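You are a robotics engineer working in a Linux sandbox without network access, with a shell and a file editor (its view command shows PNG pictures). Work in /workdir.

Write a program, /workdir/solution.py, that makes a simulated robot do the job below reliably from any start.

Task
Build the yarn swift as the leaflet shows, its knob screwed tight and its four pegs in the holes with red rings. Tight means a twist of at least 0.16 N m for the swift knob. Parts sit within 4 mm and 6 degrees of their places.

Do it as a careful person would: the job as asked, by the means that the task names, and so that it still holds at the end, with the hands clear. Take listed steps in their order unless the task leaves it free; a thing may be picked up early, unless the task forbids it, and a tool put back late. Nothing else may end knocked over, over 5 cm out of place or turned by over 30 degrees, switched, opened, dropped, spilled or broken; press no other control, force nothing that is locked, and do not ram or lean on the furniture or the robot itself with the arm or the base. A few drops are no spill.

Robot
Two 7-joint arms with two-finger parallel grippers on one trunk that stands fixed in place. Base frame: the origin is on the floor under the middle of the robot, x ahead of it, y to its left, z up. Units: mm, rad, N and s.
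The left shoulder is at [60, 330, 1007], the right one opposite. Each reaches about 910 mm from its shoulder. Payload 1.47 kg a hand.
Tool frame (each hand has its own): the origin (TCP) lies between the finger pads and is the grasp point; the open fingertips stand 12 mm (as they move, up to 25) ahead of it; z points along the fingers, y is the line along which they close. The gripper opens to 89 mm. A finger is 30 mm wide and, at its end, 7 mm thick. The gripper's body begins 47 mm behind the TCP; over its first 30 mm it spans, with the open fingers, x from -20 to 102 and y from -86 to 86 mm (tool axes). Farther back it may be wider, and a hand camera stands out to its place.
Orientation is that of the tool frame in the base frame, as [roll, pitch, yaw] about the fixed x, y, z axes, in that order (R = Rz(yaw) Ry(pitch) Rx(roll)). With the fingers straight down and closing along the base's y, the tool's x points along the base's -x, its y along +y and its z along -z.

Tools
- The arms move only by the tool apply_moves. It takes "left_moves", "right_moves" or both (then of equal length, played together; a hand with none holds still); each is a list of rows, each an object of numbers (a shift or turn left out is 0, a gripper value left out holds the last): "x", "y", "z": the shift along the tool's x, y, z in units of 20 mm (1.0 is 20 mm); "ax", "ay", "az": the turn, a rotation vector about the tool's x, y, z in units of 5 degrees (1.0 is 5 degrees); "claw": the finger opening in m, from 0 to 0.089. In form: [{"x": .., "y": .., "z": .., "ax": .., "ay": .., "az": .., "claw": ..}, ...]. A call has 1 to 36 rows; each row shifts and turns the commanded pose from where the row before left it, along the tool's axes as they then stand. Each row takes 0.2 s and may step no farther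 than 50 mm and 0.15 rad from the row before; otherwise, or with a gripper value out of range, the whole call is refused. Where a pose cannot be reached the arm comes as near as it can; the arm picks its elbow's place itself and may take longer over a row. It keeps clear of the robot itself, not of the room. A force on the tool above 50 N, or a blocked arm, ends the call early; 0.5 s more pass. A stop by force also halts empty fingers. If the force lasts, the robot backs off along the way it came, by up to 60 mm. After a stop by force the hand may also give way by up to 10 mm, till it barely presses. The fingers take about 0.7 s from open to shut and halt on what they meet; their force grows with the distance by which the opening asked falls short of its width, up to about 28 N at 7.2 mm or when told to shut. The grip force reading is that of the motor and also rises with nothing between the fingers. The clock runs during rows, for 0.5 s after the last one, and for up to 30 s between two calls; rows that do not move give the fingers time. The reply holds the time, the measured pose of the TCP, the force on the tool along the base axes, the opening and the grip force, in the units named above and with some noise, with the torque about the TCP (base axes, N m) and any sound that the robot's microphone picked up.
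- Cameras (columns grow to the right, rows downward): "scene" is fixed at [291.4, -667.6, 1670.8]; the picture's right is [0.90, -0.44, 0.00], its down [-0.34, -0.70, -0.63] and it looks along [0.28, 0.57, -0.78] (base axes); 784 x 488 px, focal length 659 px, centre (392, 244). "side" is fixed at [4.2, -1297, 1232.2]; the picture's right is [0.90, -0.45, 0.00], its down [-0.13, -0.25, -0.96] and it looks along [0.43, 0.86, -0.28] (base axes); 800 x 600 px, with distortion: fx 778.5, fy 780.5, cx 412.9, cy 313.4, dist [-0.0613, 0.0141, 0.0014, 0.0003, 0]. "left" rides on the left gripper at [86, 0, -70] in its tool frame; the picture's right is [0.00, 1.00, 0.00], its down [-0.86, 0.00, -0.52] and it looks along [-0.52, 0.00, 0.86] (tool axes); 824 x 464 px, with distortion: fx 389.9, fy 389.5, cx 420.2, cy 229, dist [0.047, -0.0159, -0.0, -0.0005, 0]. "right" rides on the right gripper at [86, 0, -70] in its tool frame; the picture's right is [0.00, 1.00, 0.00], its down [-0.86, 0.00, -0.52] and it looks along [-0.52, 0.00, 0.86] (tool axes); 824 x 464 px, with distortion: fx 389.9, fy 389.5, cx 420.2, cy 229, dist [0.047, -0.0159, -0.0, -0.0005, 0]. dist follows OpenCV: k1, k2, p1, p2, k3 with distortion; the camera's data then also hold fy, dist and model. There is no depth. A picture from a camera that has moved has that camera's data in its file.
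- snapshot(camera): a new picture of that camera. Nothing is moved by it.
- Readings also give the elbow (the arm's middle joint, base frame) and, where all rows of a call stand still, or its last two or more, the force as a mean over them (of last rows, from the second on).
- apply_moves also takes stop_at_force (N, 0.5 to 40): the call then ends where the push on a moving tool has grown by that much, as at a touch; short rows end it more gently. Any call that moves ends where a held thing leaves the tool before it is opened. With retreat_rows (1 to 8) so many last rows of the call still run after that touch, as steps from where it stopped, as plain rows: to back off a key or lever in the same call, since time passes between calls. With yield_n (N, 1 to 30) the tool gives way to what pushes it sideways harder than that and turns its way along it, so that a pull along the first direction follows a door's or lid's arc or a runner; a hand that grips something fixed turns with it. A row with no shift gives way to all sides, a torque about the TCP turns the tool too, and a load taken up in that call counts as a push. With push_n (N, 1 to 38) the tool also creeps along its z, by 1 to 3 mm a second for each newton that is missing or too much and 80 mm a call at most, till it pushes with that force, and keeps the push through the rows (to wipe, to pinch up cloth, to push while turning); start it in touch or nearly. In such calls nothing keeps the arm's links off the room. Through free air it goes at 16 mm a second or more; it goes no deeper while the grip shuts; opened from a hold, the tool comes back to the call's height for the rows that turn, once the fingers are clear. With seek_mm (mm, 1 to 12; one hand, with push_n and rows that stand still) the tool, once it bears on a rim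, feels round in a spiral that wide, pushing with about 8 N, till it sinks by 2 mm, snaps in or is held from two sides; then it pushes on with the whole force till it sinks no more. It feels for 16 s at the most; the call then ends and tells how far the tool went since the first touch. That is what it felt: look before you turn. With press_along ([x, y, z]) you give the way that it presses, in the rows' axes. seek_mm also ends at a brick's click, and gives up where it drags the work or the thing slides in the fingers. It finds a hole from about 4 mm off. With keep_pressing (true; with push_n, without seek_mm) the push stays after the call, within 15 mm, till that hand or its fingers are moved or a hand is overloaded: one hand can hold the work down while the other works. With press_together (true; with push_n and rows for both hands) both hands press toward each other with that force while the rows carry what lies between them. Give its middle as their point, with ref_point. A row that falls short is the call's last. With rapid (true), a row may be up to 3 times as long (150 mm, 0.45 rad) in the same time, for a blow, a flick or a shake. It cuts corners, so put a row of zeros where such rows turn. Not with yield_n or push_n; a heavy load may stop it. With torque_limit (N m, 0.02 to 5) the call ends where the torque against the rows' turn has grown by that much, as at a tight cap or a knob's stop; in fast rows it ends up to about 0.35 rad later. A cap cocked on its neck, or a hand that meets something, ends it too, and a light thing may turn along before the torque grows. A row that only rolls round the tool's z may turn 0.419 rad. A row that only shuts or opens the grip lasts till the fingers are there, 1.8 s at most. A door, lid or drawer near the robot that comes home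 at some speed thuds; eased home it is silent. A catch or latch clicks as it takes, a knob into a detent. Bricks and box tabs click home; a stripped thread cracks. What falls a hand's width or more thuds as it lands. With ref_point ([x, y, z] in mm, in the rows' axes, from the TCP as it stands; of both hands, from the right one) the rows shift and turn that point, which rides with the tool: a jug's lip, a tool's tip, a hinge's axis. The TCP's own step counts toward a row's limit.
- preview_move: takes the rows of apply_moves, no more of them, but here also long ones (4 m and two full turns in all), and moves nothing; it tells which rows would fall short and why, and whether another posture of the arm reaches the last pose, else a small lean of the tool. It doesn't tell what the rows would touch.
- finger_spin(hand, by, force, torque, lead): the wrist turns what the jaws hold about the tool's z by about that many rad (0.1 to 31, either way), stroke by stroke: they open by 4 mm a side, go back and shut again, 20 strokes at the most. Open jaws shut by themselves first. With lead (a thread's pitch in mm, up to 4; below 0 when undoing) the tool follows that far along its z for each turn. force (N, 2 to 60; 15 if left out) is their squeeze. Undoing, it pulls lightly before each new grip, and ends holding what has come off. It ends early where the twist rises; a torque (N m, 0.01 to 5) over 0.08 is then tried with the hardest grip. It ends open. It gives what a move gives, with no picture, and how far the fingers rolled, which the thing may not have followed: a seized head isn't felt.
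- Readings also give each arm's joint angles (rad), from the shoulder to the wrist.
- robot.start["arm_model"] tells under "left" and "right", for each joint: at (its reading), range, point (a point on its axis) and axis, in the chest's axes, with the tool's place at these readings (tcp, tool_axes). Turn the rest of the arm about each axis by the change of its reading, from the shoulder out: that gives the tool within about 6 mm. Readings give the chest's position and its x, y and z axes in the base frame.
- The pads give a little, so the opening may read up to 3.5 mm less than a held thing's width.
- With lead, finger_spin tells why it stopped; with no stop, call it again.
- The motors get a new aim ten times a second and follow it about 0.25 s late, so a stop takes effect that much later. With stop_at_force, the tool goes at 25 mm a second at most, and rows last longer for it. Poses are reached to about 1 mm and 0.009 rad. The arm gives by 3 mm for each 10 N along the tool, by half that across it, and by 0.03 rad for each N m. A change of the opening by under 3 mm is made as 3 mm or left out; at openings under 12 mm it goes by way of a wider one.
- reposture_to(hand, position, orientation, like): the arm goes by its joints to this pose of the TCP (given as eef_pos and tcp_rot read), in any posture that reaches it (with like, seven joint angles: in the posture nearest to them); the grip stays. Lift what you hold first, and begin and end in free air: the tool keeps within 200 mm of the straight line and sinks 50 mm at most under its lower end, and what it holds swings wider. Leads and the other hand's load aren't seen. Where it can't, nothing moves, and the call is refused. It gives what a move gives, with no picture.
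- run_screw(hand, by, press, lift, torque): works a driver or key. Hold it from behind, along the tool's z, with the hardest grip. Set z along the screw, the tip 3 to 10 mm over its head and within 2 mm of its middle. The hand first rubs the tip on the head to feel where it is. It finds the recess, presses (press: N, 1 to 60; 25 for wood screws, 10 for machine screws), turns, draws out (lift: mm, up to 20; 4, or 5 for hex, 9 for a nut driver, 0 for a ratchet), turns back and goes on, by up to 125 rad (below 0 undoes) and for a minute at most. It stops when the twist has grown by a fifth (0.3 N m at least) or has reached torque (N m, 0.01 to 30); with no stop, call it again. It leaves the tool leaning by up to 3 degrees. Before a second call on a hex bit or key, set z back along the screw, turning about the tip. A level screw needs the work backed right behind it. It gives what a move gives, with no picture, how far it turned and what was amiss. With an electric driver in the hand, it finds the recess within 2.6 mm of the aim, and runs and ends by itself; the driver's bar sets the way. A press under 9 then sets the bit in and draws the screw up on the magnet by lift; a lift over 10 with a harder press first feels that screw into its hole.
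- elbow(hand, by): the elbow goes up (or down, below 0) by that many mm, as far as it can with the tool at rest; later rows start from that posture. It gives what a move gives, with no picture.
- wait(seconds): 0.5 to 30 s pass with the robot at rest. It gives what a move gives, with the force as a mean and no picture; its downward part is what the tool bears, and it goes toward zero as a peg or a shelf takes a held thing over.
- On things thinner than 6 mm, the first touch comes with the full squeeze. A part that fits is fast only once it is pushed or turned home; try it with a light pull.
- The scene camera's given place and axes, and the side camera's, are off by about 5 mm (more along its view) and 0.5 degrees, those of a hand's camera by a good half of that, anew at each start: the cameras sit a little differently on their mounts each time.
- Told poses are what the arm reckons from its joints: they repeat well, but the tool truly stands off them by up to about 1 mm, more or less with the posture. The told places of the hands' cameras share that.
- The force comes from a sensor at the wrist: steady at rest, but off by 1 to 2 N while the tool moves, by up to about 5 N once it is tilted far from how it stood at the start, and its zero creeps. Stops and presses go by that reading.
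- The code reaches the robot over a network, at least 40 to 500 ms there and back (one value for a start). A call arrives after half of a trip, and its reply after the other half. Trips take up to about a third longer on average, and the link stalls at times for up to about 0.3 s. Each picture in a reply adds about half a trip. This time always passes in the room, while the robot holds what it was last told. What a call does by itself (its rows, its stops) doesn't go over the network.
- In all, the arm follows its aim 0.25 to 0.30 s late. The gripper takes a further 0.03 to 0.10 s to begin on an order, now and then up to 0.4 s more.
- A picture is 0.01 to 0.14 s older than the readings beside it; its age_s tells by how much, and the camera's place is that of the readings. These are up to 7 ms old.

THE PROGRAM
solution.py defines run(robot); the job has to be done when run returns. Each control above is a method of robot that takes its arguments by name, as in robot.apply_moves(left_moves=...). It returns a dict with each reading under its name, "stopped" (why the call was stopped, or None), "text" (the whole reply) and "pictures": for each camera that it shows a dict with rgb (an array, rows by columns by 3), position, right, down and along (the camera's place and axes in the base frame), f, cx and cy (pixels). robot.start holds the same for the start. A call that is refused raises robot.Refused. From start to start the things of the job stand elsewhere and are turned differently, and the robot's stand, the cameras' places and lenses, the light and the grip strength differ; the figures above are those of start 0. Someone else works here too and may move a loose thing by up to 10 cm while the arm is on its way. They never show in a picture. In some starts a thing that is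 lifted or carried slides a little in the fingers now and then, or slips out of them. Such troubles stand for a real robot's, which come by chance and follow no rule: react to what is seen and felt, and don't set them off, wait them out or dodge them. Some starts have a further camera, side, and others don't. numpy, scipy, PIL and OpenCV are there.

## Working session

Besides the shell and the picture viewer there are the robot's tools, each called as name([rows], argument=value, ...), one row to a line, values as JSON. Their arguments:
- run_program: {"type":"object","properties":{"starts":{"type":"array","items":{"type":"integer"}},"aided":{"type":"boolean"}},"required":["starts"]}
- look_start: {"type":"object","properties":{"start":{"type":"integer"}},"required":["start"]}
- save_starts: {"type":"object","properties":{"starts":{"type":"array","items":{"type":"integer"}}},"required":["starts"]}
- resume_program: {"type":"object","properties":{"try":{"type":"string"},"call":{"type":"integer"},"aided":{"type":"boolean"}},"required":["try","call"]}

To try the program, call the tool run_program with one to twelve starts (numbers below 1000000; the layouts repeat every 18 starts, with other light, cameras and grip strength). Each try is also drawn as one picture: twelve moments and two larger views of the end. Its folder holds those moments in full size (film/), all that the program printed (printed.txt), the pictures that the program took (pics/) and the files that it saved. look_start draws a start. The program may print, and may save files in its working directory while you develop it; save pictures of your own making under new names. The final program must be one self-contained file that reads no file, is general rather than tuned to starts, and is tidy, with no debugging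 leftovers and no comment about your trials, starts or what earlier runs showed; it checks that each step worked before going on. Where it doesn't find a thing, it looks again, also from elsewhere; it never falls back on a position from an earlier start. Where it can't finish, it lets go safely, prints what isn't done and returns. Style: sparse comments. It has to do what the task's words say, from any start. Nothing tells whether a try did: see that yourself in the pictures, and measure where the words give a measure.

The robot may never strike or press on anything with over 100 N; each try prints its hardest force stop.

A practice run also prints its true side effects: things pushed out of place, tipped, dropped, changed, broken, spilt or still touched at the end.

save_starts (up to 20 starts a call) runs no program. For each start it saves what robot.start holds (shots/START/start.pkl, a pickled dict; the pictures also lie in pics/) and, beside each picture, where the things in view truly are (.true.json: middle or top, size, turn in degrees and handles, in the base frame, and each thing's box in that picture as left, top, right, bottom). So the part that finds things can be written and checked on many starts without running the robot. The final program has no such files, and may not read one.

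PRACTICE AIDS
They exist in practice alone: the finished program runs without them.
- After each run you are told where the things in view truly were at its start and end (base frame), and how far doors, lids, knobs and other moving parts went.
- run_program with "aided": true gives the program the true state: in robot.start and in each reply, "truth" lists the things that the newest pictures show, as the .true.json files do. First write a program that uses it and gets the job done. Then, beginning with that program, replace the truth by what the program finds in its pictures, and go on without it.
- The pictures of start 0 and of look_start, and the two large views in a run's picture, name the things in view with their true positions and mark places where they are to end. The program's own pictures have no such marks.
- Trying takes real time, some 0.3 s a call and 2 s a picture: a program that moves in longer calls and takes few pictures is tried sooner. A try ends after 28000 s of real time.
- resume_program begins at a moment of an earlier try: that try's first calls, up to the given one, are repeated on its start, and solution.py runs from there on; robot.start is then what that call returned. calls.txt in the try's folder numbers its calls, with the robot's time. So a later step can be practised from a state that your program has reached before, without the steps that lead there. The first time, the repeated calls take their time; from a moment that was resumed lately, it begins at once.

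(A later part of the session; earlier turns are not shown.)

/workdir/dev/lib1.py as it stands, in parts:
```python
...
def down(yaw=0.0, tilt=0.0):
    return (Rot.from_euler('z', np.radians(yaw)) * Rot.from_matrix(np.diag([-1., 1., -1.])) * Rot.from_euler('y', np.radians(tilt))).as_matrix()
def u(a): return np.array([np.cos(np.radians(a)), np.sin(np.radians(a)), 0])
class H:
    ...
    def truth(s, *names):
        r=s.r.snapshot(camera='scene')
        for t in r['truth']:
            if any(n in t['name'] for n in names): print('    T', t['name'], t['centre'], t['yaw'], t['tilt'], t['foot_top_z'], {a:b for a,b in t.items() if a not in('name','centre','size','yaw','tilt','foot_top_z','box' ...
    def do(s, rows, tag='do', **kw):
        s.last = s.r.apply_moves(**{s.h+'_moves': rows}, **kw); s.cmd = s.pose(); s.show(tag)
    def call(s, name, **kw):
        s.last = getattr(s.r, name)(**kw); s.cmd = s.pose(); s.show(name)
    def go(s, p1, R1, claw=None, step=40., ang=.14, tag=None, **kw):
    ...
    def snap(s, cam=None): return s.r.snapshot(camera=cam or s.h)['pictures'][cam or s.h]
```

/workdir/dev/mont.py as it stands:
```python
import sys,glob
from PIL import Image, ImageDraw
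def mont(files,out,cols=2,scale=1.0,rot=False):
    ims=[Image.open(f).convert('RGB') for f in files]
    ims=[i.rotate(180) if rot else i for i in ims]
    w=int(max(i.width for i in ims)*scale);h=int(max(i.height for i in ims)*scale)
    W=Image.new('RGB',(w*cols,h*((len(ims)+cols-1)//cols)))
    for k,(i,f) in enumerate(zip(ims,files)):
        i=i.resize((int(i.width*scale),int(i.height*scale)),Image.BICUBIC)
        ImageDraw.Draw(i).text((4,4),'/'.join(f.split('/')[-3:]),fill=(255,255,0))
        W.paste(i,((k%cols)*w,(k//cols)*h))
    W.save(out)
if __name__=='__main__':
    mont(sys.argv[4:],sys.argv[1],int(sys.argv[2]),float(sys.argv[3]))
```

run_program(starts=[0], aided=true)

```text
start 0: the program ran to its end; ended at 129 s after 48 calls; force stops 0; side effects: swift spacer is still touched; picture: runs/006_start0/film.png
truly, at the start (base frame, mm): swift base middle [671.0, -42.0, 758.0], turned -115.0 degrees; bearing ring middle [459.0, -164.0, 728.0], turned 111.0 degrees; lower swift arm middle [602.0, 215.0, 730.0], turned -2.0 degrees; upper swift arm middle [631.0, -356.0, 730.0], turned -7.0 degrees; swift peg middle [649.0, 114.0, 783.0], turned -73.0 degrees; swift peg middle [711.0, 133.0, 783.0], turned -73.0 degrees; swift peg middle [642.0, -233.0, 783.0], turned -72.0 degrees; swift peg middle [703.0, -213.0, 783.0], turned -72.0 degrees; swift knob middle [539.0, -22.0, 729.0], turned 76.0 degrees; large counterweight middle [465.0, -680.0, 726.0], turned -90.0 degrees; braiding stand top middle [530.0, -505.0, 743.0], turned -90.0 degrees; peg block middle [680.0, 123.0, 732.0], turned -73.0 degrees; rest block middle [530.0, -505.0, 727.0], turned -90.0 degrees; braiding stand leg middle [680.0, -539.0, 821.0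], turned -90.0 degrees; braiding stand leg middle [680.0, -471.0, 821.0], turned -90.0 degrees; braiding stand base middle [630.0, -725.0, 747.0], turned -90.0 degrees
truly, at the end (base frame, mm): swift base middle [670.0, -47.0, 758.0], turned -115.0 degrees; bearing ring middle [670.0, -47.0, 758.0], turned 163.0 degrees; lower swift arm middle [602.0, 215.0, 730.0], turned -2.0 degrees; upper swift arm middle [631.0, -356.0, 730.0], turned -7.0 degrees; swift peg middle [649.0, 114.0, 783.0], turned -73.0 degrees; swift peg middle [711.0, 133.0, 783.0], turned -73.0 degrees; swift peg middle [642.0, -233.0, 783.0], turned -72.0 degrees; swift peg middle [703.0, -213.0, 783.0], turned -72.0 degrees; swift knob middle [539.0, -22.0, 729.0], turned 76.0 degrees; peg block middle [680.0, 123.0, 732.0], turned -73.0 degrees; peg block middle [672.0, -223.0, 732.0], turned -72.0 degrees; leaflet middle [942.0, -115.0, 853.0], turned -97.0 degrees; braiding stand leg middle [680.0, -471.0, 821.0], turned -90.0 degrees; braiding stand leg middle [740.0, -471.0, 821.0], turned -90.0 degrees
g ring [671.0, -43.0, 758.0] 162.0 0 [750.0, 766.0] {}
ring down [-1, -1, 0] right t 87.1 [670.3, -43.4, 812.7] [-3.138, 0.0, -0.522] F [0.1, 0.3, 0.1] T [-0.02, -0.02, 0.01] op 40.7 27.7 q7 1.152
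    > stopped in row 10 (right hand): the force on the tool changed by as much as was asked; the commanded pose now lies on the row's line, as far along as the tool got
    T swift base [671.0, -42.0, 758.0] -115.0 0 [720.0, 796.0] {}
    T bearing ring [671.0, -44.0, 795.0] 162.0 0 [787.0, 803.0] {}
seek right t 94.5 [670.7, -41.9, 775.9] [-3.14, 0.002, -0.522] F [-0.4, -0.1, 0.2] T [0.04, 0.0, 0.01] op 40.7 27.5 q7 1.155
    > the right tool went since the first touch: [0.1, 1.2, -36.9]
    > stopped in row 3 (right hand): it sank and bears again, or is held from two sides; the commanded pose is now the measured one
    T swift base [671.0, -42.0, 758.0] -115.0 0 [720.0, 796.0] {}
    T bearing ring [671.0, -43.0, 758.0] 162.0 0 [750.0, 766.0] {}
ring down [-1, -1, 0] right t 100.5 [670.1, -42.3, 805.8] [-3.14, 0.003, -0.522] F [2.7, 1.9, -2.1] T [0.09, -0.01, 0.01] op 40.7 27.8 q7 1.143
    > stopped in row 14 (right hand): the force on the tool changed by as much as was asked; the commanded pose now lies on the row's line, as far along as the tool got
seek right t 122.9 [669.1, -46.4, 775.8] [3.142, 0.005, -0.513] F [3.6, 7.3, 3.3] T [0.06, -0.04, 0.05] op 40.7 27.1 q7 1.124
    > the right tool went since the first touch: [-1.1, -4.1, -0.1]
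side right t 123.9 [669.1, -46.4, 775.8] [3.141, 0.005, -0.517] F [1.0, 7.1, 4.4] T [0.05, -0.01, 0.04] op 40.7 27.6 q7 1.126
    T swift base [669.0, -46.0, 758.0] -115.0 0 [720.0, 796.0] {}
    T bearing ring [669.0, -47.0, 758.0] 163.0 0 [750.0, 766.0] {}
side right t 125.3 [669.2, -46.5, 775.8] [3.14, 0.007, -0.517] F [-2.7, 6.9, 5.8] T [0.05, -0.02, -0.01] op 40.7 27.5 q7 1.124
    T swift base [669.0, -46.0, 758.0] -115.0 0 [720.0, 796.0] {}
    T bearing ring [669.0, -47.0, 758.0] 163.0 0 [750.0, 766.0] {}
side right t 126.7 [669.3, -46.6, 775.8] [3.14, 0.009, -0.515] F [-4.6, 8.3, 6.3] T [0.05, 0.0, -0.02] op 40.7 26.9 q7 1.121
    T swift base [669.0, -46.0, 758.0] -115.0 0 [720.0, 796.0] {}
    T bearing ring [670.0, -47.0, 758.0] 163.0 0 [750.0, 766.0] {}
side right t 128.2 [669.6, -46.5, 775.7] [3.138, 0.012, -0.513] F [-8.2, 8.0, 7.4] T [0.04, 0.05, -0.02] op 40.7 27.4 q7 1.115
    T swift base [670.0, -47.0, 758.0] -115.0 0 [720.0, 796.0] {}
    T bearing ring [670.0, -47.0, 758.0] 163.0 0 [750.0, 766.0] {}
```

```bash
cd /workdir; cat runs/006_start0/printed.txt | cut -c1-250 | grep -v braid | head -60
```

```text
grip right t 14.8 [458.5, -163.5, 745.9] [3.142, -0.002, -1.394] F [0.2, -0.1, 0.0] T [0.02, 0.03, 0.0] op 41.1 27.2 q7 2.087
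ring down [1, 0, 0] right t 22.7 [672.5, -42.8, 813.0] [-3.14, 0.002, -0.527] F [-0.5, -0.6, 0.6] T [0.07, -0.02, 0.0] op 41.1 27.7 q7 1.204
    > stopped in row 10 (right hand): the force on the tool changed by as much as was asked; the commanded pose now lies on the row's line, as far along as the tool got
    T swift base [671.0, -42.0, 758.0] -115.0 0 [720.0, 796.0] {}
    T bearing ring [673.0, -44.0, 795.0] 162.0 0 [787.0, 803.0] {}
seek right t 38.6 [670.6, -41.3, 775.9] [-3.14, 0.002, -0.552] F [-0.5, -0.6, 0.2] T [0.04, 0.02, -0.01] op 41.1 27.4 q7 1.229
    > the right tool went since the first touch: [-2.0, 1.6, -36.9]
    > stopped in row 3 (right hand): it sank and bears again, or is held from two sides; the commanded pose is now the measured one
    T swift base [671.0, -42.0, 758.0] -115.0 0 [720.0, 796.0] {}
    T bearing ring [671.0, -42.0, 758.0] 160.0 0 [750.0, 766.0] {}
ring down [0, -1.5, 0] right t 45.2 [671.3, -43.4, 812.8] [-3.138, 0.002, -0.526] F [0.2, -0.3, 0.3] T [0.07, 0.03, 0.0] op 41.1 28.2 q7 1.185
    > stopped in row 10 (right hand): the force on the tool changed by as much as was asked; the commanded pose now lies on the row's line, as far along as the tool got
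    T swift base [671.0, -42.0, 758.0] -115.0 0 [720.0, 796.0] {}
    T bearing ring [672.0, -44.0, 795.0] 162.0 0 [787.0, 803.0] {}
seek right t 56.3 [670.0, -41.5, 775.8] [-3.14, -0.005, -0.524] F [0.6, -0.5, 0.5] T [0.07, 0.03, 0.0] op 40.7 27.9 q7 1.196
    > the right tool went since the first touch: [-1.5, 2.1, -37.0]
    > stopped in row 3 (right hand): it sank and bears again, or is held from two sides; the commanded pose is now the measured one
    T swift base [671.0, -42.0, 758.0] -115.0 0 [720.0, 796.0] {}
    T bearing ring [670.0, -42.0, 758.0] 162.0 0 [750.0, 766.0] {}
ring down [-1.2, 1, 0] right t 62.5 [670.5, -40.9, 812.1] [-3.142, 0.004, -0.524] F [0.1, -0.6, -0.1] T [0.02, 0.01, 0.0] op 40.7 27.1 q7 1.173
    > stopped in row 10 (right hand): the force on the tool changed by as much as was asked; the commanded pose now lies on the row's line, as far along as the tool got
    T swift base [671.0, -42.0, 758.0] -115.0 0 [720.0, 796.0] {}
    T bearing ring [671.0, -42.0, 794.0] 162.0 0 [786.0, 803.0] {}
seek right t 68.0 [670.2, -41.5, 775.9] [-3.14, -0.001, -0.524] F [-0.2, -0.7, 0.6] T [0.07, -0.02, 0.0] op 40.7 27.9 q7 1.182
    > the right tool went since the first touch: [0.0, -0.5, -36.3]
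    > stopped in row 3 (right hand): it sank and bears again, or is held from two sides; the commanded pose is now the measured one
    T swift base [671.0, -42.0, 758.0] -115.0 0 [720.0, 796.0] {}
    T bearing ring [671.0, -42.0, 758.0] 162.0 0 [750.0, 766.0] {}
ring down [0, 1, 0] right t 74.3 [670.9, -40.9, 812.7] [3.141, -0.001, -0.524] F [0.0, -0.6, 0.4] T [0.04, 0.04, 0.01] op 40.7 27.3 q7 1.166
    > stopped in row 10 (right hand): the force on the tool changed by as much as was asked; the commanded pose now lies on the row's line, as far along as the tool got
    T swift base [671.0, -42.0, 758.0] -115.0 0 [720.0, 796.0] {}
    T bearing ring [672.0, -42.0, 795.0] 162.0 0 [787.0, 803.0] {}
seek right t 81.0 [670.5, -41.8, 775.7] [-3.138, 0.0, -0.522] F [0.4, 0.3, 0.4] T [0.0, 0.03, 0.01] op 40.7 27.6 q7 1.168
    > the right tool went since the first touch: [-0.4, -1.2, -36.6]
    > stopped in row 3 (right hand): it sank and bears again, or is held from two sides; the commanded pose is now the measured one
    T swift base [671.0, -42.0, 758.0] -115.0 0 [720.0, 796.0] {}
    T bearing ring [671.0, -43.0, 758.0] 162.0 0 [750.0, 766.0] {}
ring down [-1, -1, 0] right t 87.1 [670.3, -43.4, 812.7] [-3.138, 0.0, -0.522] F [0.1, 0.3, 0.1] T [-0.02, -0.02, 0.01] op 40.7 27.7 q7 1.152
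    > stopped in row 10 (right hand): the force on the tool changed by as much as was asked; the commanded pose now lies on the row's line, as far along as the tool got
    T swift base [671.0, -42.0, 758.0] -115.0 0 [720.0, 796.0] {}
    T bearing ring [671.0, -44.0, 795.0] 162.0 0 [787.0, 803.0] {}
seek right t 94.5 [670.7, -41.9, 775.9] [-3.14, 0.002, -0.522] F [-0.4, -0.1, 0.2] T [0.04, 0.0, 0.01] op 40.7 27.5 q7 1.155
    > the right tool went since the first touch: [0.1, 1.2, -36.9]
    > stopped in row 3 (right hand): it sank and bears again, or is held from two sides; the commanded pose is now the measured one
    T swift base [671.0, -42.0, 758.0] -115.0 0 [720.0, 796.0] {}
    T bearing ring [671.0, -43.0, 758.0] 162.0 0 [750.0, 766.0] {}
ring down [-1, -1, 0] right t 100.5 [670.1, -42.3, 805.8] [-3.14, 0.003, -0.522] F [2.7, 1.9, -2.1] T [0.09, -0.01, 0.01] op 40.7 27.8 q7 1.143
    > stopped in row 14 (right hand): the force on the tool changed by as much as was asked; the commanded pose now lies on the row's line, as far along as the tool got
seek right t 122.9 [669.1, -46.4, 775.8] [3.142, 0.005, -0.513] F [3.6, 7.3, 3.3] T [0.06, -0.04, 0.05] op 40.7 27.1 q7 1.124
    > the right tool went since the first touch: [-1.1, -4.1, -0.1]
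side right t 123.9 [669.1, -46.4, 775.8] [3.141, 0.005, -0.517] F [1.0, 7.1, 4.4] T [0.05, -0.01, 0.04] op 40.7 27.6 q7 1.126
    T swift base [669.0, -46.0, 758.0] -115.0 0 [720.0, 796.0] {}
    T bearing ring [669.0, -47.0, 758.0] 163.0 0 [750.0, 766.0] {}
side right t 125.3 [669.2, -46.5, 775.8] [3.14, 0.007, -0.517] F [-2.7, 6.9, 5.8] T [0.05, -0.02, -0.01] op 40.7 27.5 q7 1.124
    T swift base [669.0, -46.0, 758.0] -115.0 0 [720.0, 796.0] {}
    T bearing ring [669.0, -47.0, 758.0] 163.0 0 [750.0, 766.0] {}
side right t 126.7 [669.3, -46.6, 775.8] [3.14, 0.009, -0.515] F [-4.6, 8.3, 6.3] T [0.05, 0.0, -0.02] op 40.7 26.9 q7 1.121
    T swift base [669.0, -46.0, 758.0] -115.0 0 [720.0, 796.0] {}
    T bearing ring [670.0, -47.0, 758.0] 163.0 0 [750.0, 766.0] {}
side right t 128.2 [669.6, -46.5, 775.7] [3.138, 0.012, -0.513] F [-8.2, 8.0, 7.4] T [0.04, 0.05, -0.02] op 40.7 27.4 q7 1.115
```

```bash
cd /workdir; cat dev/lib1.py > solution.py; cat >> solution.py <<'E'
def run(robot):
    L,R=H(robot,'left'),H(robot,'right')
    B=np.array([671,-42,0.]); Z=np.array([0,0,1.])
    def put(A,c,Rm,zs,zseat,tag):
        A.go(c+Z*(zseat-3),Rm,step=3,stop_at_force=4,tag=tag)
        if A.cmd[0][2]>zs-3: A.do([{'x':0}]*3,'seek',push_n=6,seek_mm=3)
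        if A.cmd[0][2]>zseat+1.5: A.go(A.cmd[0]*[1,1,0]+Z*(zseat-3),A.cmd[1],step=3,stop_at_force=12,tag=tag)
    L.go([450,400,1050],down(90)); L.go([500,400,1000],down(178))
    R.go([400,-500,1000],down(60))
    R.go([459,-164,850],down(100),claw=60)
    R.go([459,-164,746.5],down(100),step=25)
    R.do([{'claw':0}],'grip')
    R.go([459,-164,880],down(100)); R.go(B+Z*880,down(150)); R.go(B+Z*828,down(150))
    put(R,B,down(150),813,776,'ring')
    R.do([{'claw':.06}],'open')
    R.go(B+Z*880,down(150)); R.truth('swift base','bearing')
    R.go([450,-450,950],down(173))
    c=np.array([602,215,0.])-45*u(-2)
    L.go(c+Z*880,down(178),claw=42); L.go(c+Z*747,down(178),step=25)
    L.do([{'claw':0}],'grip')
    L.go(c+Z*900,down(178),tag='lift')
    c=B-45*u(-40)
    L.go(c+Z*900,down(140)); L.go(c+Z*830,down(140))
    put(L,c,down(140),814,793,'lower')
    L.truth('swift base','bearing','lower')
    L.do([{'claw':.042}],'open')
    L.go(c+Z*900,down(140)); L.snap(); L.truth('swift base','bearing','lower')
    L.go([450,400,1000],down(150))
    c=np.array([631,-356,0.])-45*u(-7)
    R.go(c+Z*880,down(173),claw=42); R.go(c+Z*747,down(173),step=25)
    R.do([{'claw':0}],'grip')
    R.go(c+Z*900,down(173),tag='lift')
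    c=B-45*u(50)
    R.go(c+Z*900,down(230)); R.go(c+Z*830,down(230))
    put(R,c,down(230),804,793,'upper')
    R.truth('swift base','bearing','arm')
    R.do([{'claw':.042}],'open')
    R.go(c+Z*900,down(230)); R.snap(); R.truth('swift base','bearing','arm')
    K=np.array([539,-22,0.])
    R.go(K+Z*900,down(170),claw=50); R.snap()
    R.go(K+Z*748,down(170),step=25); R.snap()
    R.do([{'claw':0}],'grip'); R.snap()
    R.go(K+Z*880,down(170)); R.snap(); R.go(B+Z*880,down(200)); R.snap(); R.go(B+Z*830,down(200)); R.snap()
    R.go(B+Z*805,down(200),step=2,stop_at_force=3,tag='knob down'); R.snap()
    R.truth('swift base','knob')
E
```

```text
(no output)
```

run_program(starts=[0], aided=true)

```text
start 0: the program ran to its end; ended at 102 s after 58 calls; force stops 0; side effects: swift knob is still touched; picture: runs/007_start0/film.png
truly, at the start (base frame, mm): swift base middle [671.0, -42.0, 758.0], turned -115.0 degrees; bearing ring middle [459.0, -164.0, 728.0], turned 111.0 degrees; lower swift arm middle [602.0, 215.0, 730.0], turned -2.0 degrees; upper swift arm middle [631.0, -356.0, 730.0], turned -7.0 degrees; swift peg middle [649.0, 114.0, 783.0], turned -73.0 degrees; swift peg middle [711.0, 133.0, 783.0], turned -73.0 degrees; swift peg middle [642.0, -233.0, 783.0], turned -72.0 degrees; swift peg middle [703.0, -213.0, 783.0], turned -72.0 degrees; swift knob middle [539.0, -22.0, 729.0], turned 76.0 degrees; large counterweight middle [465.0, -680.0, 726.0], turned -90.0 degrees; braiding stand top middle [530.0, -505.0, 743.0], turned -90.0 degrees; peg block middle [680.0, 123.0, 732.0], turned -73.0 degrees; rest block middle [530.0, -505.0, 727.0], turned -90.0 degrees; braiding stand leg middle [680.0, -539.0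, 821.0], turned -90.0 degrees; braiding stand leg middle [680.0, -471.0, 821.0], turned -90.0 degrees; braiding stand base middle [630.0, -725.0, 747.0], turned -90.0 degrees
truly, at the end (base frame, mm): swift base middle [671.0, -42.0, 758.0], turned -115.0 degrees; bearing ring middle [671.0, -42.0, 758.0], turned 162.0 degrees; lower swift arm middle [671.0, -42.0, 776.0], turned -41.0 degrees; upper swift arm middle [671.0, -42.0, 786.0], turned 50.0 degrees; swift peg middle [649.0, 114.0, 783.0], turned -73.0 degrees; swift peg middle [711.0, 133.0, 783.0], turned -73.0 degrees; swift peg middle [642.0, -233.0, 783.0], turned -72.0 degrees; swift peg middle [703.0, -213.0, 783.0], turned -72.0 degrees; swift knob middle [672.0, -42.0, 805.0], turned 107.0 degrees; peg block middle [680.0, 123.0, 732.0], turned -73.0 degrees; peg block middle [672.0, -223.0, 732.0], turned -72.0 degrees; leaflet middle [942.0, -115.0, 853.0], turned -97.0 degrees; braiding stand leg middle [680.0, -471.0, 821.0], turned -90.0 degrees; braiding stand leg middle [740.0, -471.0, 821.0], turned -90.0 degrees
, 758.0] 162.0 0 [750.0, 766.0] {}
    T lower swift arm [671.0, -42.0, 776.0] -40.0 0 [766.0, 786.0] {}
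grip right t 67.1 [586.9, -350.1, 746.5] [3.14, 0.0, -0.119] F [0.1, -0.3, -0.1] T [0.04, 0.01, -0.01] op 28.1 28.0 q7 0.424
lift right t 68.9 [585.9, -350.7, 900.3] [-3.141, 0.002, -0.121] F [0.3, -0.1, -1.0] T [0.03, 0.1, 0.0] op 28.1 27.9 q7 0.262
upper right t 76.0 [642.9, -77.1, 811.9] [3.134, -0.007, 0.866] F [-0.2, -0.6, 0.3] T [0.05, -0.02, 0.0] op 28.1 28.1 q7 -0.099
    > stopped in row 9 (right hand): the force on the tool changed by as much as was asked; the commanded pose now lies on the row's line, as far along as the tool got
seek right t 79.4 [643.1, -76.4, 802.1] [-3.14, -0.009, 0.88] F [-0.5, -0.6, 1.0] T [0.0, 0.03, 0.01] op 28.1 28.0 q7 -0.115
    > the right tool went since the first touch: [0.0, 0.8, -9.5]
    > stopped in row 3 (right hand): it sank and bears again, or is held from two sides; the commanded pose is now the measured one
upper right t 81.0 [642.8, -76.7, 801.4] [3.138, -0.016, 0.881] F [-0.1, -0.4, -0.1] T [0.01, 0.06, 0.0] op 28.1 28.2 q7 -0.113
    > stopped in row 4 (right hand): the force on the tool changed by as much as was asked; the commanded pose now lies on the row's line, as far along as the tool got
    T swift base [671.0, -42.0, 758.0] -115.0 0 [720.0, 796.0] {}
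    T bearing ring [671.0, -42.0, 758.0] 162.0 0 [750.0, 766.0] {}
    T lower swift arm [671.0, -42.0, 776.0] -41.0 0 [766.0, 786.0] {}
    T upper swift arm [671.0, -42.0, 786.0] 51.0 1 [772.0, 800.0] {}
open right t 82.6 [643.1, -76.5, 801.4] [-3.138, -0.005, 0.881] F [0.0, -0.2, -0.1] T [0.04, -0.01, 0.01] op 42.5 0.1 q7 -0.12
    T swift base [671.0, -42.0, 758.0] -115.0 0 [720.0, 796.0] {}
    T bearing ring [671.0, -42.0, 758.0] 162.0 0 [750.0, 766.0] {}
    T lower swift arm [671.0, -42.0, 776.0] -41.0 0 [766.0, 786.0] {}
    T upper swift arm [671.0, -42.0, 786.0] 50.0 1 [774.0, 798.0] {}
grip right t 93.1 [539.1, -21.3, 747.3] [-3.138, -0.005, -0.18] F [-0.2, -0.5, -0.2] T [0.08, -0.04, 0.01] op 31.8 27.4 q7 1.11
knob down right t 101.4 [671.9, -41.0, 823.4] [-3.141, 0.002, 0.356] F [0.1, 0.0, 0.3] T [-0.03, 0.01, 0.01] op 31.8 27.9 q7 0.335
    > stopped in row 6 (right hand): the force on the tool changed by as much as was asked; the commanded pose now lies on the row's line, as far along as the tool got
    T swift base [671.0, -42.0, 758.0] -115.0 0 [720.0, 796.0] {}
    T swift knob [672.0, -42.0, 805.0] 107.0 1 [796.0, 814.0] {}
```

```bash
cd /workdir; cat runs/007_start0/printed.txt | cut -c1-200 | grep -v "stopped in row.*force on the tool changed" | head -70; tail -3 runs/007_start0/calls.txt;  python3 dev/mont.py v/a.png 3 0.6 $(ls runs/007_start0/pics/*.png | tail -n +5 | grep -v scene)
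```

```text
grip right t 14.8 [458.5, -163.5, 745.9] [3.142, -0.002, -1.394] F [0.2, -0.1, 0.0] T [0.02, 0.03, 0.0] op 41.1 27.2 q7 2.087
ring right t 22.2 [671.4, -42.8, 813.0] [-3.14, 0.002, -0.527] F [0.0, -0.9, 0.0] T [0.12, 0.03, 0.0] op 41.1 27.7 q7 1.218
seek right t 29.4 [670.2, -41.2, 775.9] [-3.14, 0.0, -0.522] F [0.5, -0.5, 0.3] T [0.06, 0.08, 0.0] op 41.1 27.4 q7 1.223
    > the right tool went since the first touch: [-1.3, 1.6, -36.9]
    > stopped in row 3 (right hand): it sank and bears again, or is held from two sides; the commanded pose is now the measured one
open right t 30.6 [670.1, -41.2, 775.9] [-3.14, 0.0, -0.522] F [0.4, -0.4, 0.1] T [0.06, 0.07, 0.0] op 59.9 0.1 q7 1.223
    T swift base [671.0, -42.0, 758.0] -115.0 0 [720.0, 796.0] {}
    T bearing ring [671.0, -42.0, 758.0] 162.0 0 [750.0, 766.0] {}
grip left t 41.1 [556.4, 217.1, 747.4] [3.141, 0.005, -0.035] F [0.4, 0.0, 0.2] T [0.03, -0.11, 0.01] op 28.1 27.4 q7 -0.052
lift left t 43.1 [556.1, 216.8, 900.3] [-3.136, 0.0, -0.037] F [0.0, 0.2, -1.2] T [-0.03, 0.04, 0.0] op 28.1 27.4 q7 0.103
lower left t 49.0 [635.7, -13.2, 813.6] [-3.136, 0.0, -0.697] F [-0.7, 0.7, 0.3] T [-0.03, 0.02, 0.0] op 28.1 27.9 q7 -0.253
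seek left t 53.3 [635.4, -12.6, 792.9] [-3.141, -0.014, -0.7] F [0.2, 0.1, 0.7] T [0.0, 0.03, 0.01] op 28.1 27.4 q7 -0.265
    > the left tool went since the first touch: [-0.3, 0.6, -20.6]
    > stopped in row 3 (left hand): it sank and bears again, or is held from two sides; the commanded pose is now the measured one
    T swift base [671.0, -42.0, 758.0] -115.0 0 [720.0, 796.0] {}
    T bearing ring [671.0, -42.0, 758.0] 162.0 0 [750.0, 766.0] {}
    T lower swift arm [671.0, -42.0, 776.0] -40.0 1 [763.0, 789.0] {}
open left t 54.9 [635.4, -12.6, 792.8] [-3.141, -0.014, -0.7] F [0.4, 0.1, 0.2] T [-0.02, 0.07, 0.01] op 42.5 0.0 q7 -0.265
    T swift base [671.0, -42.0, 758.0] -115.0 0 [720.0, 796.0] {}
    T bearing ring [671.0, -42.0, 758.0] 162.0 0 [750.0, 766.0] {}
    T lower swift arm [671.0, -42.0, 776.0] -40.0 0 [766.0, 786.0] {}
grip right t 67.1 [586.9, -350.1, 746.5] [3.14, 0.0, -0.119] F [0.1, -0.3, -0.1] T [0.04, 0.01, -0.01] op 28.1 28.0 q7 0.424
lift right t 68.9 [585.9, -350.7, 900.3] [-3.141, 0.002, -0.121] F [0.3, -0.1, -1.0] T [0.03, 0.1, 0.0] op 28.1 27.9 q7 0.262
upper right t 76.0 [642.9, -77.1, 811.9] [3.134, -0.007, 0.866] F [-0.2, -0.6, 0.3] T [0.05, -0.02, 0.0] op 28.1 28.1 q7 -0.099
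seek right t 79.4 [643.1, -76.4, 802.1] [-3.14, -0.009, 0.88] F [-0.5, -0.6, 1.0] T [0.0, 0.03, 0.01] op 28.1 28.0 q7 -0.115
    > the right tool went since the first touch: [0.0, 0.8, -9.5]
    > stopped in row 3 (right hand): it sank and bears again, or is held from two sides; the commanded pose is now the measured one
upper right t 81.0 [642.8, -76.7, 801.4] [3.138, -0.016, 0.881] F [-0.1, -0.4, -0.1] T [0.01, 0.06, 0.0] op 28.1 28.2 q7 -0.113
    T swift base [671.0, -42.0, 758.0] -115.0 0 [720.0, 796.0] {}
    T bearing ring [671.0, -42.0, 758.0] 162.0 0 [750.0, 766.0] {}
    T lower swift arm [671.0, -42.0, 776.0] -41.0 0 [766.0, 786.0] {}
    T upper swift arm [671.0, -42.0, 786.0] 51.0 1 [772.0, 800.0] {}
open right t 82.6 [643.1, -76.5, 801.4] [-3.138, -0.005, 0.881] F [0.0, -0.2, -0.1] T [0.04, -0.01, 0.01] op 42.5 0.1 q7 -0.12
    T swift base [671.0, -42.0, 758.0] -115.0 0 [720.0, 796.0] {}
    T bearing ring [671.0, -42.0, 758.0] 162.0 0 [750.0, 766.0] {}
    T lower swift arm [671.0, -42.0, 776.0] -41.0 0 [766.0, 786.0] {}
    T upper swift arm [671.0, -42.0, 786.0] 50.0 1 [774.0, 798.0] {}
grip right t 93.1 [539.1, -21.3, 747.3] [-3.138, -0.005, -0.18] F [-0.2, -0.5, -0.2] T [0.08, -0.04, 0.01] op 31.8 27.4 q7 1.11
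knob down right t 101.4 [671.9, -41.0, 823.4] [-3.141, 0.002, 0.356] F [0.1, 0.0, 0.3] T [-0.03, 0.01, 0.01] op 31.8 27.9 q7 0.335
    T swift base [671.0, -42.0, 758.0] -115.0 0 [720.0, 796.0] {}
    T swift knob [672.0, -42.0, 805.0] 107.0 1 [796.0, 814.0] {}
56 101.4 s apply_moves
57 101.7 s snapshot
58 102.1 s snapshot
```

View /workdir/v/a.png

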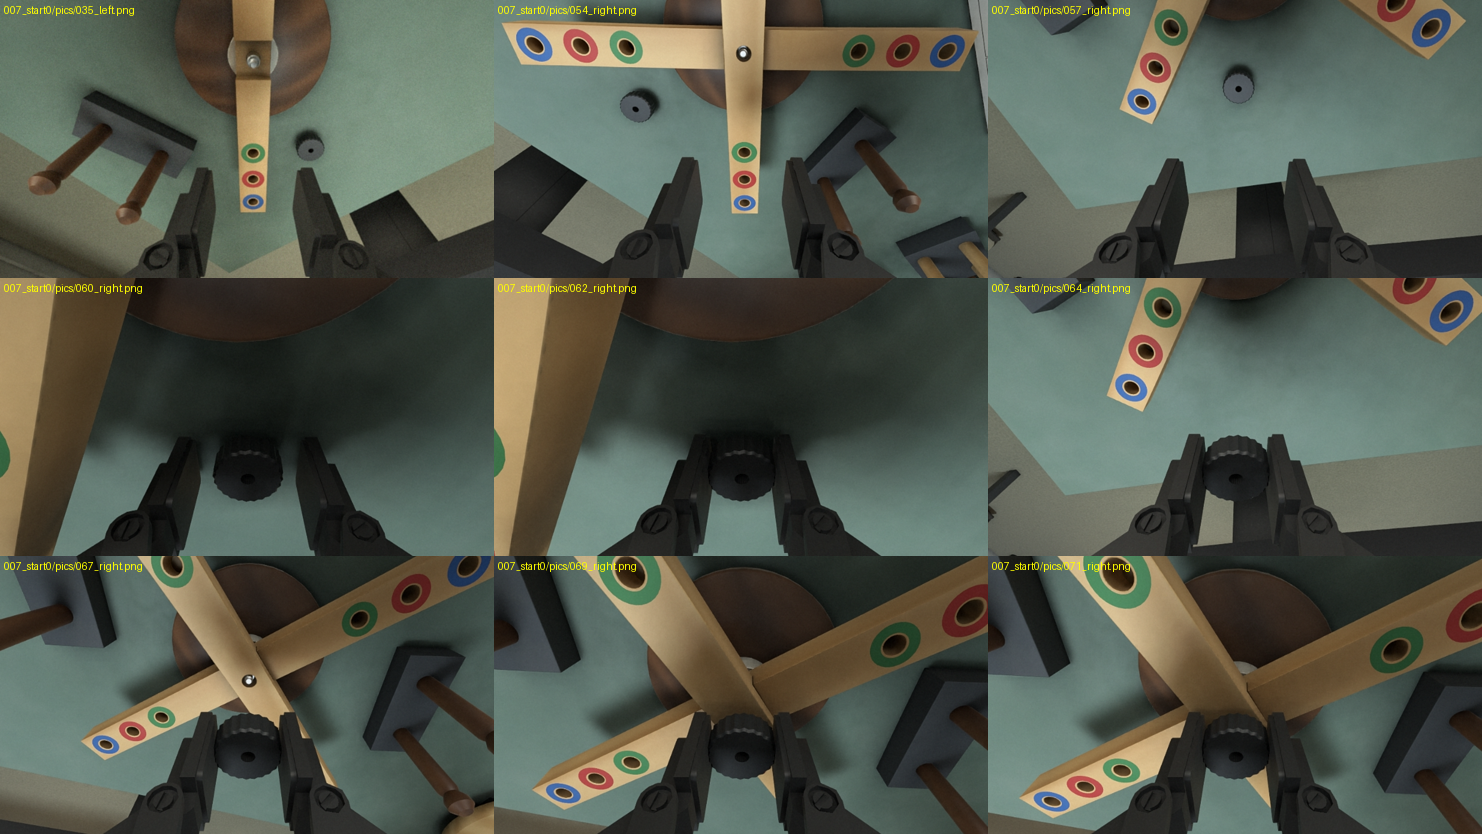

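```bash
cd /workdir; grep -E " (79|81|82)\.. s" runs/007_start0/calls.txt; cat dev/lib1.py > solution.py; cat >> solution.py <<'E'
def run(robot):
    L,R=H(robot,'left'),H(robot,'right')
    B=np.array([671,-42,0.]); Z=np.array([0,0,1.])
    R.do([{'x':0}]*3,'seek',push_n=6,seek_mm=2)
    R.truth('swift base','bearing','arm')
    c=B-45*u(50)
    R.do([{'claw':.042}],'open')
    R.go(c+Z*900,down(230)); R.snap(); R.truth('swift base','bearing','arm')
    K=np.array([539,-22,0.])
    R.go(K+Z*900,down(170),claw=50)
    R.go(K+Z*748,down(170),step=25)
    R.do([{'claw':0}],'grip')
    R.go(K+Z*880,down(170)); R.go(B+Z*880,down(200)); R.snap(); R.go(B+Z*830,down(200))
    R.go(B+Z*805,down(200),step=2,stop_at_force=3,tag='knob down'); R.snap()
    R.truth('swift base','knob')
    R.do([{'x':0}]*3,'seek',push_n=6,seek_mm=3); R.snap()
    R.truth('swift base','knob')
E
```

```text
37 79.4 s apply_moves
38 81.0 s apply_moves
39 81.3 s snapshot
40 82.6 s apply_moves
```

resume_program(try="007_start0", call=38, aided=true)

```text
start 0: the program ran to its end; ended at 117 s after 19 calls; force stops 0; side effects: swift knob is still touched; picture: runs/008_start0/film.png
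truly, at the start (base frame, mm): swift base middle [671.0, -42.0, 758.0], turned -115.0 degrees; bearing ring middle [459.0, -164.0, 728.0], turned 111.0 degrees; lower swift arm middle [602.0, 215.0, 730.0], turned -2.0 degrees; upper swift arm middle [631.0, -356.0, 730.0], turned -7.0 degrees; swift peg middle [649.0, 114.0, 783.0], turned -73.0 degrees; swift peg middle [711.0, 133.0, 783.0], turned -73.0 degrees; swift peg middle [642.0, -233.0, 783.0], turned -72.0 degrees; swift peg middle [703.0, -213.0, 783.0], turned -72.0 degrees; swift knob middle [539.0, -22.0, 729.0], turned 76.0 degrees; large counterweight middle [465.0, -680.0, 726.0], turned -90.0 degrees; braiding stand top middle [530.0, -505.0, 743.0], turned -90.0 degrees; peg block middle [680.0, 123.0, 732.0], turned -73.0 degrees; rest block middle [530.0, -505.0, 727.0], turned -90.0 degrees; braiding stand leg middle [680.0, -539.0, 821.0], turned -90.0 degrees; braiding stand leg middle [680.0, -471.0, 821.0], turned -90.0 degrees; braiding stand base middle [630.0, -725.0, 747.0], turned -90.0 degrees
truly, at the end (base frame, mm): swift base middle [670.0, -43.0, 758.0], turned -115.0 degrees; bearing ring middle [670.0, -42.0, 758.0], turned 163.0 degrees; lower swift arm middle [670.0, -43.0, 776.0], turned -41.0 degrees; upper swift arm middle [670.0, -43.0, 776.0], turned 49.0 degrees; swift peg middle [649.0, 114.0, 783.0], turned -73.0 degrees; swift peg middle [711.0, 133.0, 783.0], turned -73.0 degrees; swift peg middle [642.0, -233.0, 783.0], turned -72.0 degrees; swift peg middle [703.0, -213.0, 783.0], turned -72.0 degrees; swift knob middle [670.0, -43.0, 802.0], turned 106.0 degrees; peg block middle [680.0, 123.0, 732.0], turned -73.0 degrees; peg block middle [672.0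, -223.0, 732.0], turned -72.0 degrees; leaflet middle [942.0, -115.0, 853.0], turned -97.0 degrees; braiding stand leg middle [680.0, -471.0, 821.0], turned -90.0 degrees; braiding stand leg middle [740.0, -471.0, 821.0], turned -90.0 degrees
seek right t 90.3 [640.4, -76.0, 791.2] [3.138, -0.033, 0.859] F [0.0, -0.5, 0.4] T [0.05, 0.01, 0.01] op 28.1 27.7 q7 -0.087
    > the right tool went since the first touch: [-2.7, 0.4, -10.2]
    > stopped in row 3 (right hand): it sank and bears again, or is held from two sides; the commanded pose is now the measured one
    T swift base [670.0, -43.0, 758.0] -115.0 0 [720.0, 796.0] {}
    T bearing ring [670.0, -43.0, 758.0] 163.0 0 [750.0, 766.0] {}
    T lower swift arm [670.0, -42.0, 776.0] -41.0 0 [766.0, 786.0] {}
    T upper swift arm [670.0, -43.0, 777.0] 49.0 2 [760.0, 794.0] {}
open right t 91.9 [640.4, -76.0, 791.1] [3.138, -0.033, 0.859] F [0.1, -0.3, -0.2] T [0.05, 0.01, 0.01] op 42.5 0.1 q7 -0.087
    T swift base [670.0, -43.0, 758.0] -115.0 0 [720.0, 796.0] {}
    T bearing ring [670.0, -43.0, 758.0] 163.0 0 [750.0, 766.0] {}
    T lower swift arm [670.0, -43.0, 776.0] -41.0 0 [766.0, 786.0] {}
    T upper swift arm [670.0, -43.0, 776.0] 49.0 0 [766.0, 786.0] {}
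grip right t 101.8 [538.8, -21.5, 747.2] [3.14, -0.002, -0.178] F [0.1, -0.1, 0.0] T [0.01, 0.03, 0.0] op 31.8 27.8 q7 1.096
knob down right t 108.9 [671.7, -42.0, 822.7] [-3.142, 0.002, 0.351] F [-0.3, -0.3, 0.3] T [0.02, 0.03, 0.0] op 31.8 27.9 q7 0.349
    > stopped in row 7 (right hand): the force on the tool changed by as much as was asked; the commanded pose now lies on the row's line, as far along as the tool got
    T swift base [670.0, -43.0, 758.0] -115.0 0 [720.0, 796.0] {}
    T swift knob [671.0, -43.0, 805.0] 107.0 0 [795.0, 814.0] {}
seek right t 116.1 [670.4, -42.1, 820.1] [-3.139, -0.007, 0.351] F [0.4, 0.2, 0.6] T [0.02, 0.04, 0.01] op 31.4 28.1 q7 0.353
    > the right tool went since the first touch: [-1.3, -0.5, -2.4]
    > stopped in row 3 (right hand): it sank and bears again, or is held from two sides; the commanded pose is now the measured one
    T swift base [670.0, -43.0, 758.0] -115.0 0 [720.0, 796.0] {}
    T swift knob [670.0, -43.0, 802.0] 106.0 0 [793.0, 811.0] {}
```

```bash
cd /workdir; ls runs; d=$(ls -d runs/* | tail -1); cat $d/printed.txt | cut -c1-200 | grep -v "stopped in row.*force on the tool changed" | head -70; tail -6 $d/calls.txt
```

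```text
002_start0
003_start0
004_start0
005_start0
006_start0
007_start0
008_start0
seek right t 90.3 [640.4, -76.0, 791.2] [3.138, -0.033, 0.859] F [0.0, -0.5, 0.4] T [0.05, 0.01, 0.01] op 28.1 27.7 q7 -0.087
    > the right tool went since the first touch: [-2.7, 0.4, -10.2]
    > stopped in row 3 (right hand): it sank and bears again, or is held from two sides; the commanded pose is now the measured one
    T swift base [670.0, -43.0, 758.0] -115.0 0 [720.0, 796.0] {}
    T bearing ring [670.0, -43.0, 758.0] 163.0 0 [750.0, 766.0] {}
    T lower swift arm [670.0, -42.0, 776.0] -41.0 0 [766.0, 786.0] {}
    T upper swift arm [670.0, -43.0, 777.0] 49.0 2 [760.0, 794.0] {}
open right t 91.9 [640.4, -76.0, 791.1] [3.138, -0.033, 0.859] F [0.1, -0.3, -0.2] T [0.05, 0.01, 0.01] op 42.5 0.1 q7 -0.087
    T swift base [670.0, -43.0, 758.0] -115.0 0 [720.0, 796.0] {}
    T bearing ring [670.0, -43.0, 758.0] 163.0 0 [750.0, 766.0] {}
    T lower swift arm [670.0, -43.0, 776.0] -41.0 0 [766.0, 786.0] {}
    T upper swift arm [670.0, -43.0, 776.0] 49.0 0 [766.0, 786.0] {}
grip right t 101.8 [538.8, -21.5, 747.2] [3.14, -0.002, -0.178] F [0.1, -0.1, 0.0] T [0.01, 0.03, 0.0] op 31.8 27.8 q7 1.096
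knob down right t 108.9 [671.7, -42.0, 822.7] [-3.142, 0.002, 0.351] F [-0.3, -0.3, 0.3] T [0.02, 0.03, 0.0] op 31.8 27.9 q7 0.349
    T swift base [670.0, -43.0, 758.0] -115.0 0 [720.0, 796.0] {}
    T swift knob [671.0, -43.0, 805.0] 107.0 0 [795.0, 814.0] {}
seek right t 116.1 [670.4, -42.1, 820.1] [-3.139, -0.007, 0.351] F [0.4, 0.2, 0.6] T [0.02, 0.04, 0.01] op 31.4 28.1 q7 0.353
    > the right tool went since the first touch: [-1.3, -0.5, -2.4]
    > stopped in row 3 (right hand): it sank and bears again, or is held from two sides; the commanded pose is now the measured one
    T swift base [670.0, -43.0, 758.0] -115.0 0 [720.0, 796.0] {}
    T swift knob [670.0, -43.0, 802.0] 106.0 0 [793.0, 811.0] {}
52 108.9 s apply_moves
53 109.2 s snapshot
54 109.7 s snapshot
55 116.1 s apply_moves
56 116.4 s snapshot
57 116.8 s snapshot
```

```bash
cd /workdir; cat dev/lib1.py > solution.py; cat >> solution.py <<'E'
def run(robot):
    L,R=H(robot,'left'),H(robot,'right')
    for i in range(10):
        R.call('finger_spin',hand='right',by=6.28,force=15,torque=0.22,lead=1.25)
        R.truth('swift base','knob','arm')
        if 'twist' in R.last['text'] and i>2: break
    print(R.last['text']); print(R.last.keys()); R.snap()
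E
```

```text
(no output)
```

resume_program(try="008_start0", call=55, aided=true)

```text
start 0: the program ran to its end; ended at 293 s after 13 calls; force stops 0; side effects: none; picture: runs/009_start0/film.png
truly, at the start (base frame, mm): swift base middle [671.0, -42.0, 758.0], turned -115.0 degrees; bearing ring middle [459.0, -164.0, 728.0], turned 111.0 degrees; lower swift arm middle [602.0, 215.0, 730.0], turned -2.0 degrees; upper swift arm middle [631.0, -356.0, 730.0], turned -7.0 degrees; swift peg middle [649.0, 114.0, 783.0], turned -73.0 degrees; swift peg middle [711.0, 133.0, 783.0], turned -73.0 degrees; swift peg middle [642.0, -233.0, 783.0], turned -72.0 degrees; swift peg middle [703.0, -213.0, 783.0], turned -72.0 degrees; swift knob middle [539.0, -22.0, 729.0], turned 76.0 degrees; large counterweight middle [465.0, -680.0, 726.0], turned -90.0 degrees; braiding stand top middle [530.0, -505.0, 743.0], turned -90.0 degrees; peg block middle [680.0, 123.0, 732.0], turned -73.0 degrees; rest block middle [530.0, -505.0, 727.0], turned -90.0 degrees; braiding stand leg middle [680.0, -539.0, 821.0], turned -90.0 degrees; braiding stand leg middle [680.0, -471.0, 821.0], turned -90.0 degrees; braiding stand base middle [630.0, -725.0, 747.0], turned -90.0 degrees
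truly, at the end (base frame, mm): swift base middle [670.0, -43.0, 758.0], turned -115.0 degrees; bearing ring middle [670.0, -42.0, 758.0], turned 162.0 degrees; lower swift arm middle [670.0, -43.0, 776.0], turned -41.0 degrees; upper swift arm middle [670.0, -43.0, 776.0], turned 49.0 degrees; swift peg middle [649.0, 114.0, 783.0], turned -73.0 degrees; swift peg middle [711.0, 133.0, 783.0], turned -73.0 degrees; swift peg middle [642.0, -233.0, 783.0], turned -72.0 degrees; swift peg middle [703.0, -213.0, 783.0], turned -72.0 degrees; swift knob middle [670.0, -43.0, 796.0], turned 111.0 degrees; peg block middle [680.0, 123.0, 732.0], turned -73.0 degrees; peg block middle [672.0, -223.0, 732.0], turned -72.0 degrees; leaflet middle [942.0, -115.0, 853.0], turned -97.0 degrees; braiding stand leg middle [680.0, -471.0, 821.0], turned -90.0 degrees; braiding stand leg middle [740.0, -471.0, 821.0], turned -90.0 degrees
lower swift arm [670.0, -43.0, 776.0] -41.0 0 [766.0, 786.0] {}
    T upper swift arm [670.0, -43.0, 776.0] 49.0 0 [766.0, 786.0] {}
    T swift knob [670.0, -43.0, 798.0] 102.0 0 [789.0, 807.0] {}
finger_spin right t 263.4 [669.9, -43.3, 814.6] [-3.112, -0.009, 0.36] F [0.2, 0.0, 0.0] T [-0.01, 0.05, 0.0] op 47.4 0.1 q7 0.124
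    > fingers rolled: 6.283
    > strokes: 4
    T swift base [670.0, -43.0, 758.0] -115.0 0 [720.0, 796.0] {}
    T lower swift arm [670.0, -43.0, 776.0] -41.0 0 [766.0, 786.0] {}
    T upper swift arm [670.0, -43.0, 776.0] 49.0 0 [766.0, 786.0] {}
    T swift knob [670.0, -43.0, 797.0] 97.0 0 [788.0, 806.0] {}
finger_spin right t 292.2 [670.1, -43.3, 813.6] [3.138, 0.035, -1.449] F [0.0, 0.1, -0.2] T [-0.02, 0.02, 0.0] op 46.6 0.1 q7 1.784
    > fingers rolled: 5.236
    > strokes: 4
    > stopped: the twist at the wrist rose to the torque asked for
    T swift base [670.0, -43.0, 758.0] -115.0 0 [720.0, 796.0] {}
    T lower swift arm [670.0, -43.0, 776.0] -41.0 0 [766.0, 786.0] {}
    T upper swift arm [670.0, -43.0, 776.0] 49.0 0 [766.0, 786.0] {}
    T swift knob [670.0, -43.0, 796.0] 111.0 0 [787.0, 805.0] {}
t: 292.2
left_eef_pos: [450.6, 399.0, 999.2]
left_tcp_rot: [3.138, 0.002, -0.522]
left_contact_force: [0.3, -0.1, 0.3]
left_mean force: [0.29, -0.09, 0.24]
left_wrist_torque: [0.01, 0.05, 0.0]
left_opening: 42.5
left_gripper_force: 0.1
left_joint angles: [0.428, -0.309, -0.541, 2.215, -0.168, 1.201, -0.552]
left_elbow: [29.0, 374.0, 1300.0]
right_eef_pos: [670.1, -43.3, 813.6]
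right_tcp_rot: [3.138, 0.035, -1.449]
right_contact_force: [0.0, 0.1, -0.2]
right_mean force: [-0.08, 0.06, -0.08]
right_wrist_torque: [-0.02, 0.02, 0.0]
right_opening: 46.6
right_gripper_force: 0.1
right_joint angles: [0.541, 0.881, -0.178, 1.194, 0.194, 1.075, 1.784]
right_elbow: [287.0, -205.0, 1154.1]
chest position: [-0.2, -0.1, 1007.0]
chest axes: [[1.0, 0.0, 0.0], [0.0, 1.0, 0.0], [0.0, 0.0, 1.0]]
fingers rolled: 5.236
strokes: 4
stopped: the twist at the wrist rose to the torque asked for
dict_keys(['stopped', 'text', 't', 'left_eef_pos', 'left_tcp_rot', 'left_contact_force', 'left_mean force', 'left_wrist_torque', 'left_opening', 'left_gripper_force', 'left_joint angles', 'left_elbow', 'right_eef_pos', 'right_tcp_rot', 'right_contact_force', 'right_mean force', 'right_wrist_torque', 'right_opening', 'right_gripper_force', 'right_joint angles', 'right_elbow', 'chest position', 'chest axes', 'fingers rolled', 'strokes', 'truth', 'pictures'])
```

```bash
cd /workdir; d=$(ls -d runs/* | tail -1); cat $d/printed.txt | cut -c1-300 | head -40; tail -6 $d/calls.txt
```

```text
finger_spin right t 144.4 [669.6, -42.6, 820.1] [-3.136, -0.011, 0.347] F [-0.2, -0.5, -0.3] T [0.07, -0.02, 0.01] op 48.1 0.0 q7 0.258
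    > fingers rolled: 6.283
    > strokes: 4
    T swift base [670.0, -43.0, 758.0] -115.0 0 [720.0, 796.0] {}
    T lower swift arm [670.0, -43.0, 776.0] -41.0 0 [766.0, 786.0] {}
    T upper swift arm [670.0, -43.0, 776.0] 49.0 0 [766.0, 786.0] {}
    T swift knob [670.0, -43.0, 801.0] 106.0 0 [792.0, 810.0] {}
finger_spin right t 173.8 [669.7, -42.8, 819.2] [-3.126, -0.011, 0.354] F [0.5, -0.4, -0.4] T [0.06, 0.08, 0.0] op 47.7 0.1 q7 0.19
    > fingers rolled: 6.283
    > strokes: 4
    T swift base [670.0, -43.0, 758.0] -115.0 0 [720.0, 796.0] {}
    T lower swift arm [670.0, -43.0, 776.0] -41.0 0 [766.0, 786.0] {}
    T upper swift arm [670.0, -43.0, 776.0] 49.0 0 [766.0, 786.0] {}
    T swift knob [670.0, -43.0, 800.0] 106.0 0 [791.0, 809.0] {}
finger_spin right t 202.8 [669.7, -42.8, 817.0] [-3.105, -0.007, 0.358] F [0.1, -0.2, 0.1] T [0.03, 0.04, 0.0] op 47.7 0.1 q7 0.145
    > fingers rolled: 6.283
    > strokes: 4
    T swift base [670.0, -43.0, 758.0] -115.0 0 [720.0, 796.0] {}
    T lower swift arm [670.0, -43.0, 776.0] -41.0 0 [766.0, 786.0] {}
    T upper swift arm [670.0, -43.0, 776.0] 49.0 0 [766.0, 786.0] {}
    T swift knob [670.0, -43.0, 799.0] 105.0 0 [790.0, 808.0] {}
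finger_spin right t 233.0 [670.5, -43.4, 815.5] [-3.105, -0.005, 0.354] F [0.5, 0.0, -0.3] T [-0.01, 0.1, 0.0] op 47.4 0.0 q7 0.131
    > fingers rolled: 6.283
    > strokes: 4
    T swift base [670.0, -43.0, 758.0] -115.0 0 [720.0, 796.0] {}
    T lower swift arm [670.0, -43.0, 776.0] -41.0 0 [766.0, 786.0] {}
    T upper swift arm [670.0, -43.0, 776.0] 49.0 0 [766.0, 786.0] {}
    T swift knob [670.0, -43.0, 798.0] 102.0 0 [789.0, 807.0] {}
finger_spin right t 263.4 [669.9, -43.3, 814.6] [-3.112, -0.009, 0.36] F [0.2, 0.0, 0.0] T [-0.01, 0.05, 0.0] op 47.4 0.1 q7 0.124
    > fingers rolled: 6.283
    > strokes: 4
    T swift base [670.0, -43.0, 758.0] -115.0 0 [720.0, 796.0] {}
    T lower swift arm [670.0, -43.0, 776.0] -41.0 0 [766.0, 786.0] {}
    T upper swift arm [670.0, -43.0, 776.0] 49.0 0 [766.0, 786.0] {}
    T swift knob [670.0, -43.0, 797.0] 97.0 0 [788.0, 806.0] {}
finger_spin right t 292.2 [670.1, -43.3, 813.6] [3.138, 0.035, -1.449] F [0.0, 0.1, -0.2] T [-0.02, 0.02, 0.0] op 46.6 0.1 q7 1.784
    > fingers rolled: 5.236
    > strokes: 4
    > stopped: the twist at the wrist rose to the torque asked for
    T swift base [670.0, -43.0, 758.0] -115.0 0 [720.0, 796.0] {}
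63 233.3 s snapshot
64 263.4 s finger_spin
65 263.8 s snapshot
66 292.2 s finger_spin
67 292.4 s snapshot
68 292.9 s snapshot
```

```bash
cd /workdir; cat dev/lib1.py > solution.py; cat >> solution.py <<'E'
def run(robot):
    L,R=H(robot,'left'),H(robot,'right')
    B=np.array([670,-43,0.]); Z=np.array([0,0,1.])
    R.go(B+Z*814,down(97))
    R.go(B+Z*814,down(190))
    R.do([{'claw':0}],'grip')
    for i in range(14):
        R.do([{'az':.4},{'x':0},{'x':0}],'turn')
        if i%3==2: R.truth('swift base','knob','upper')
    R.do([{'az':.4}]*10,'turn',torque_limit=.2)
    R.do([{'claw':.05}],'open')
    R.truth('swift base','knob','upper')
E
```

```text
(no output)
```

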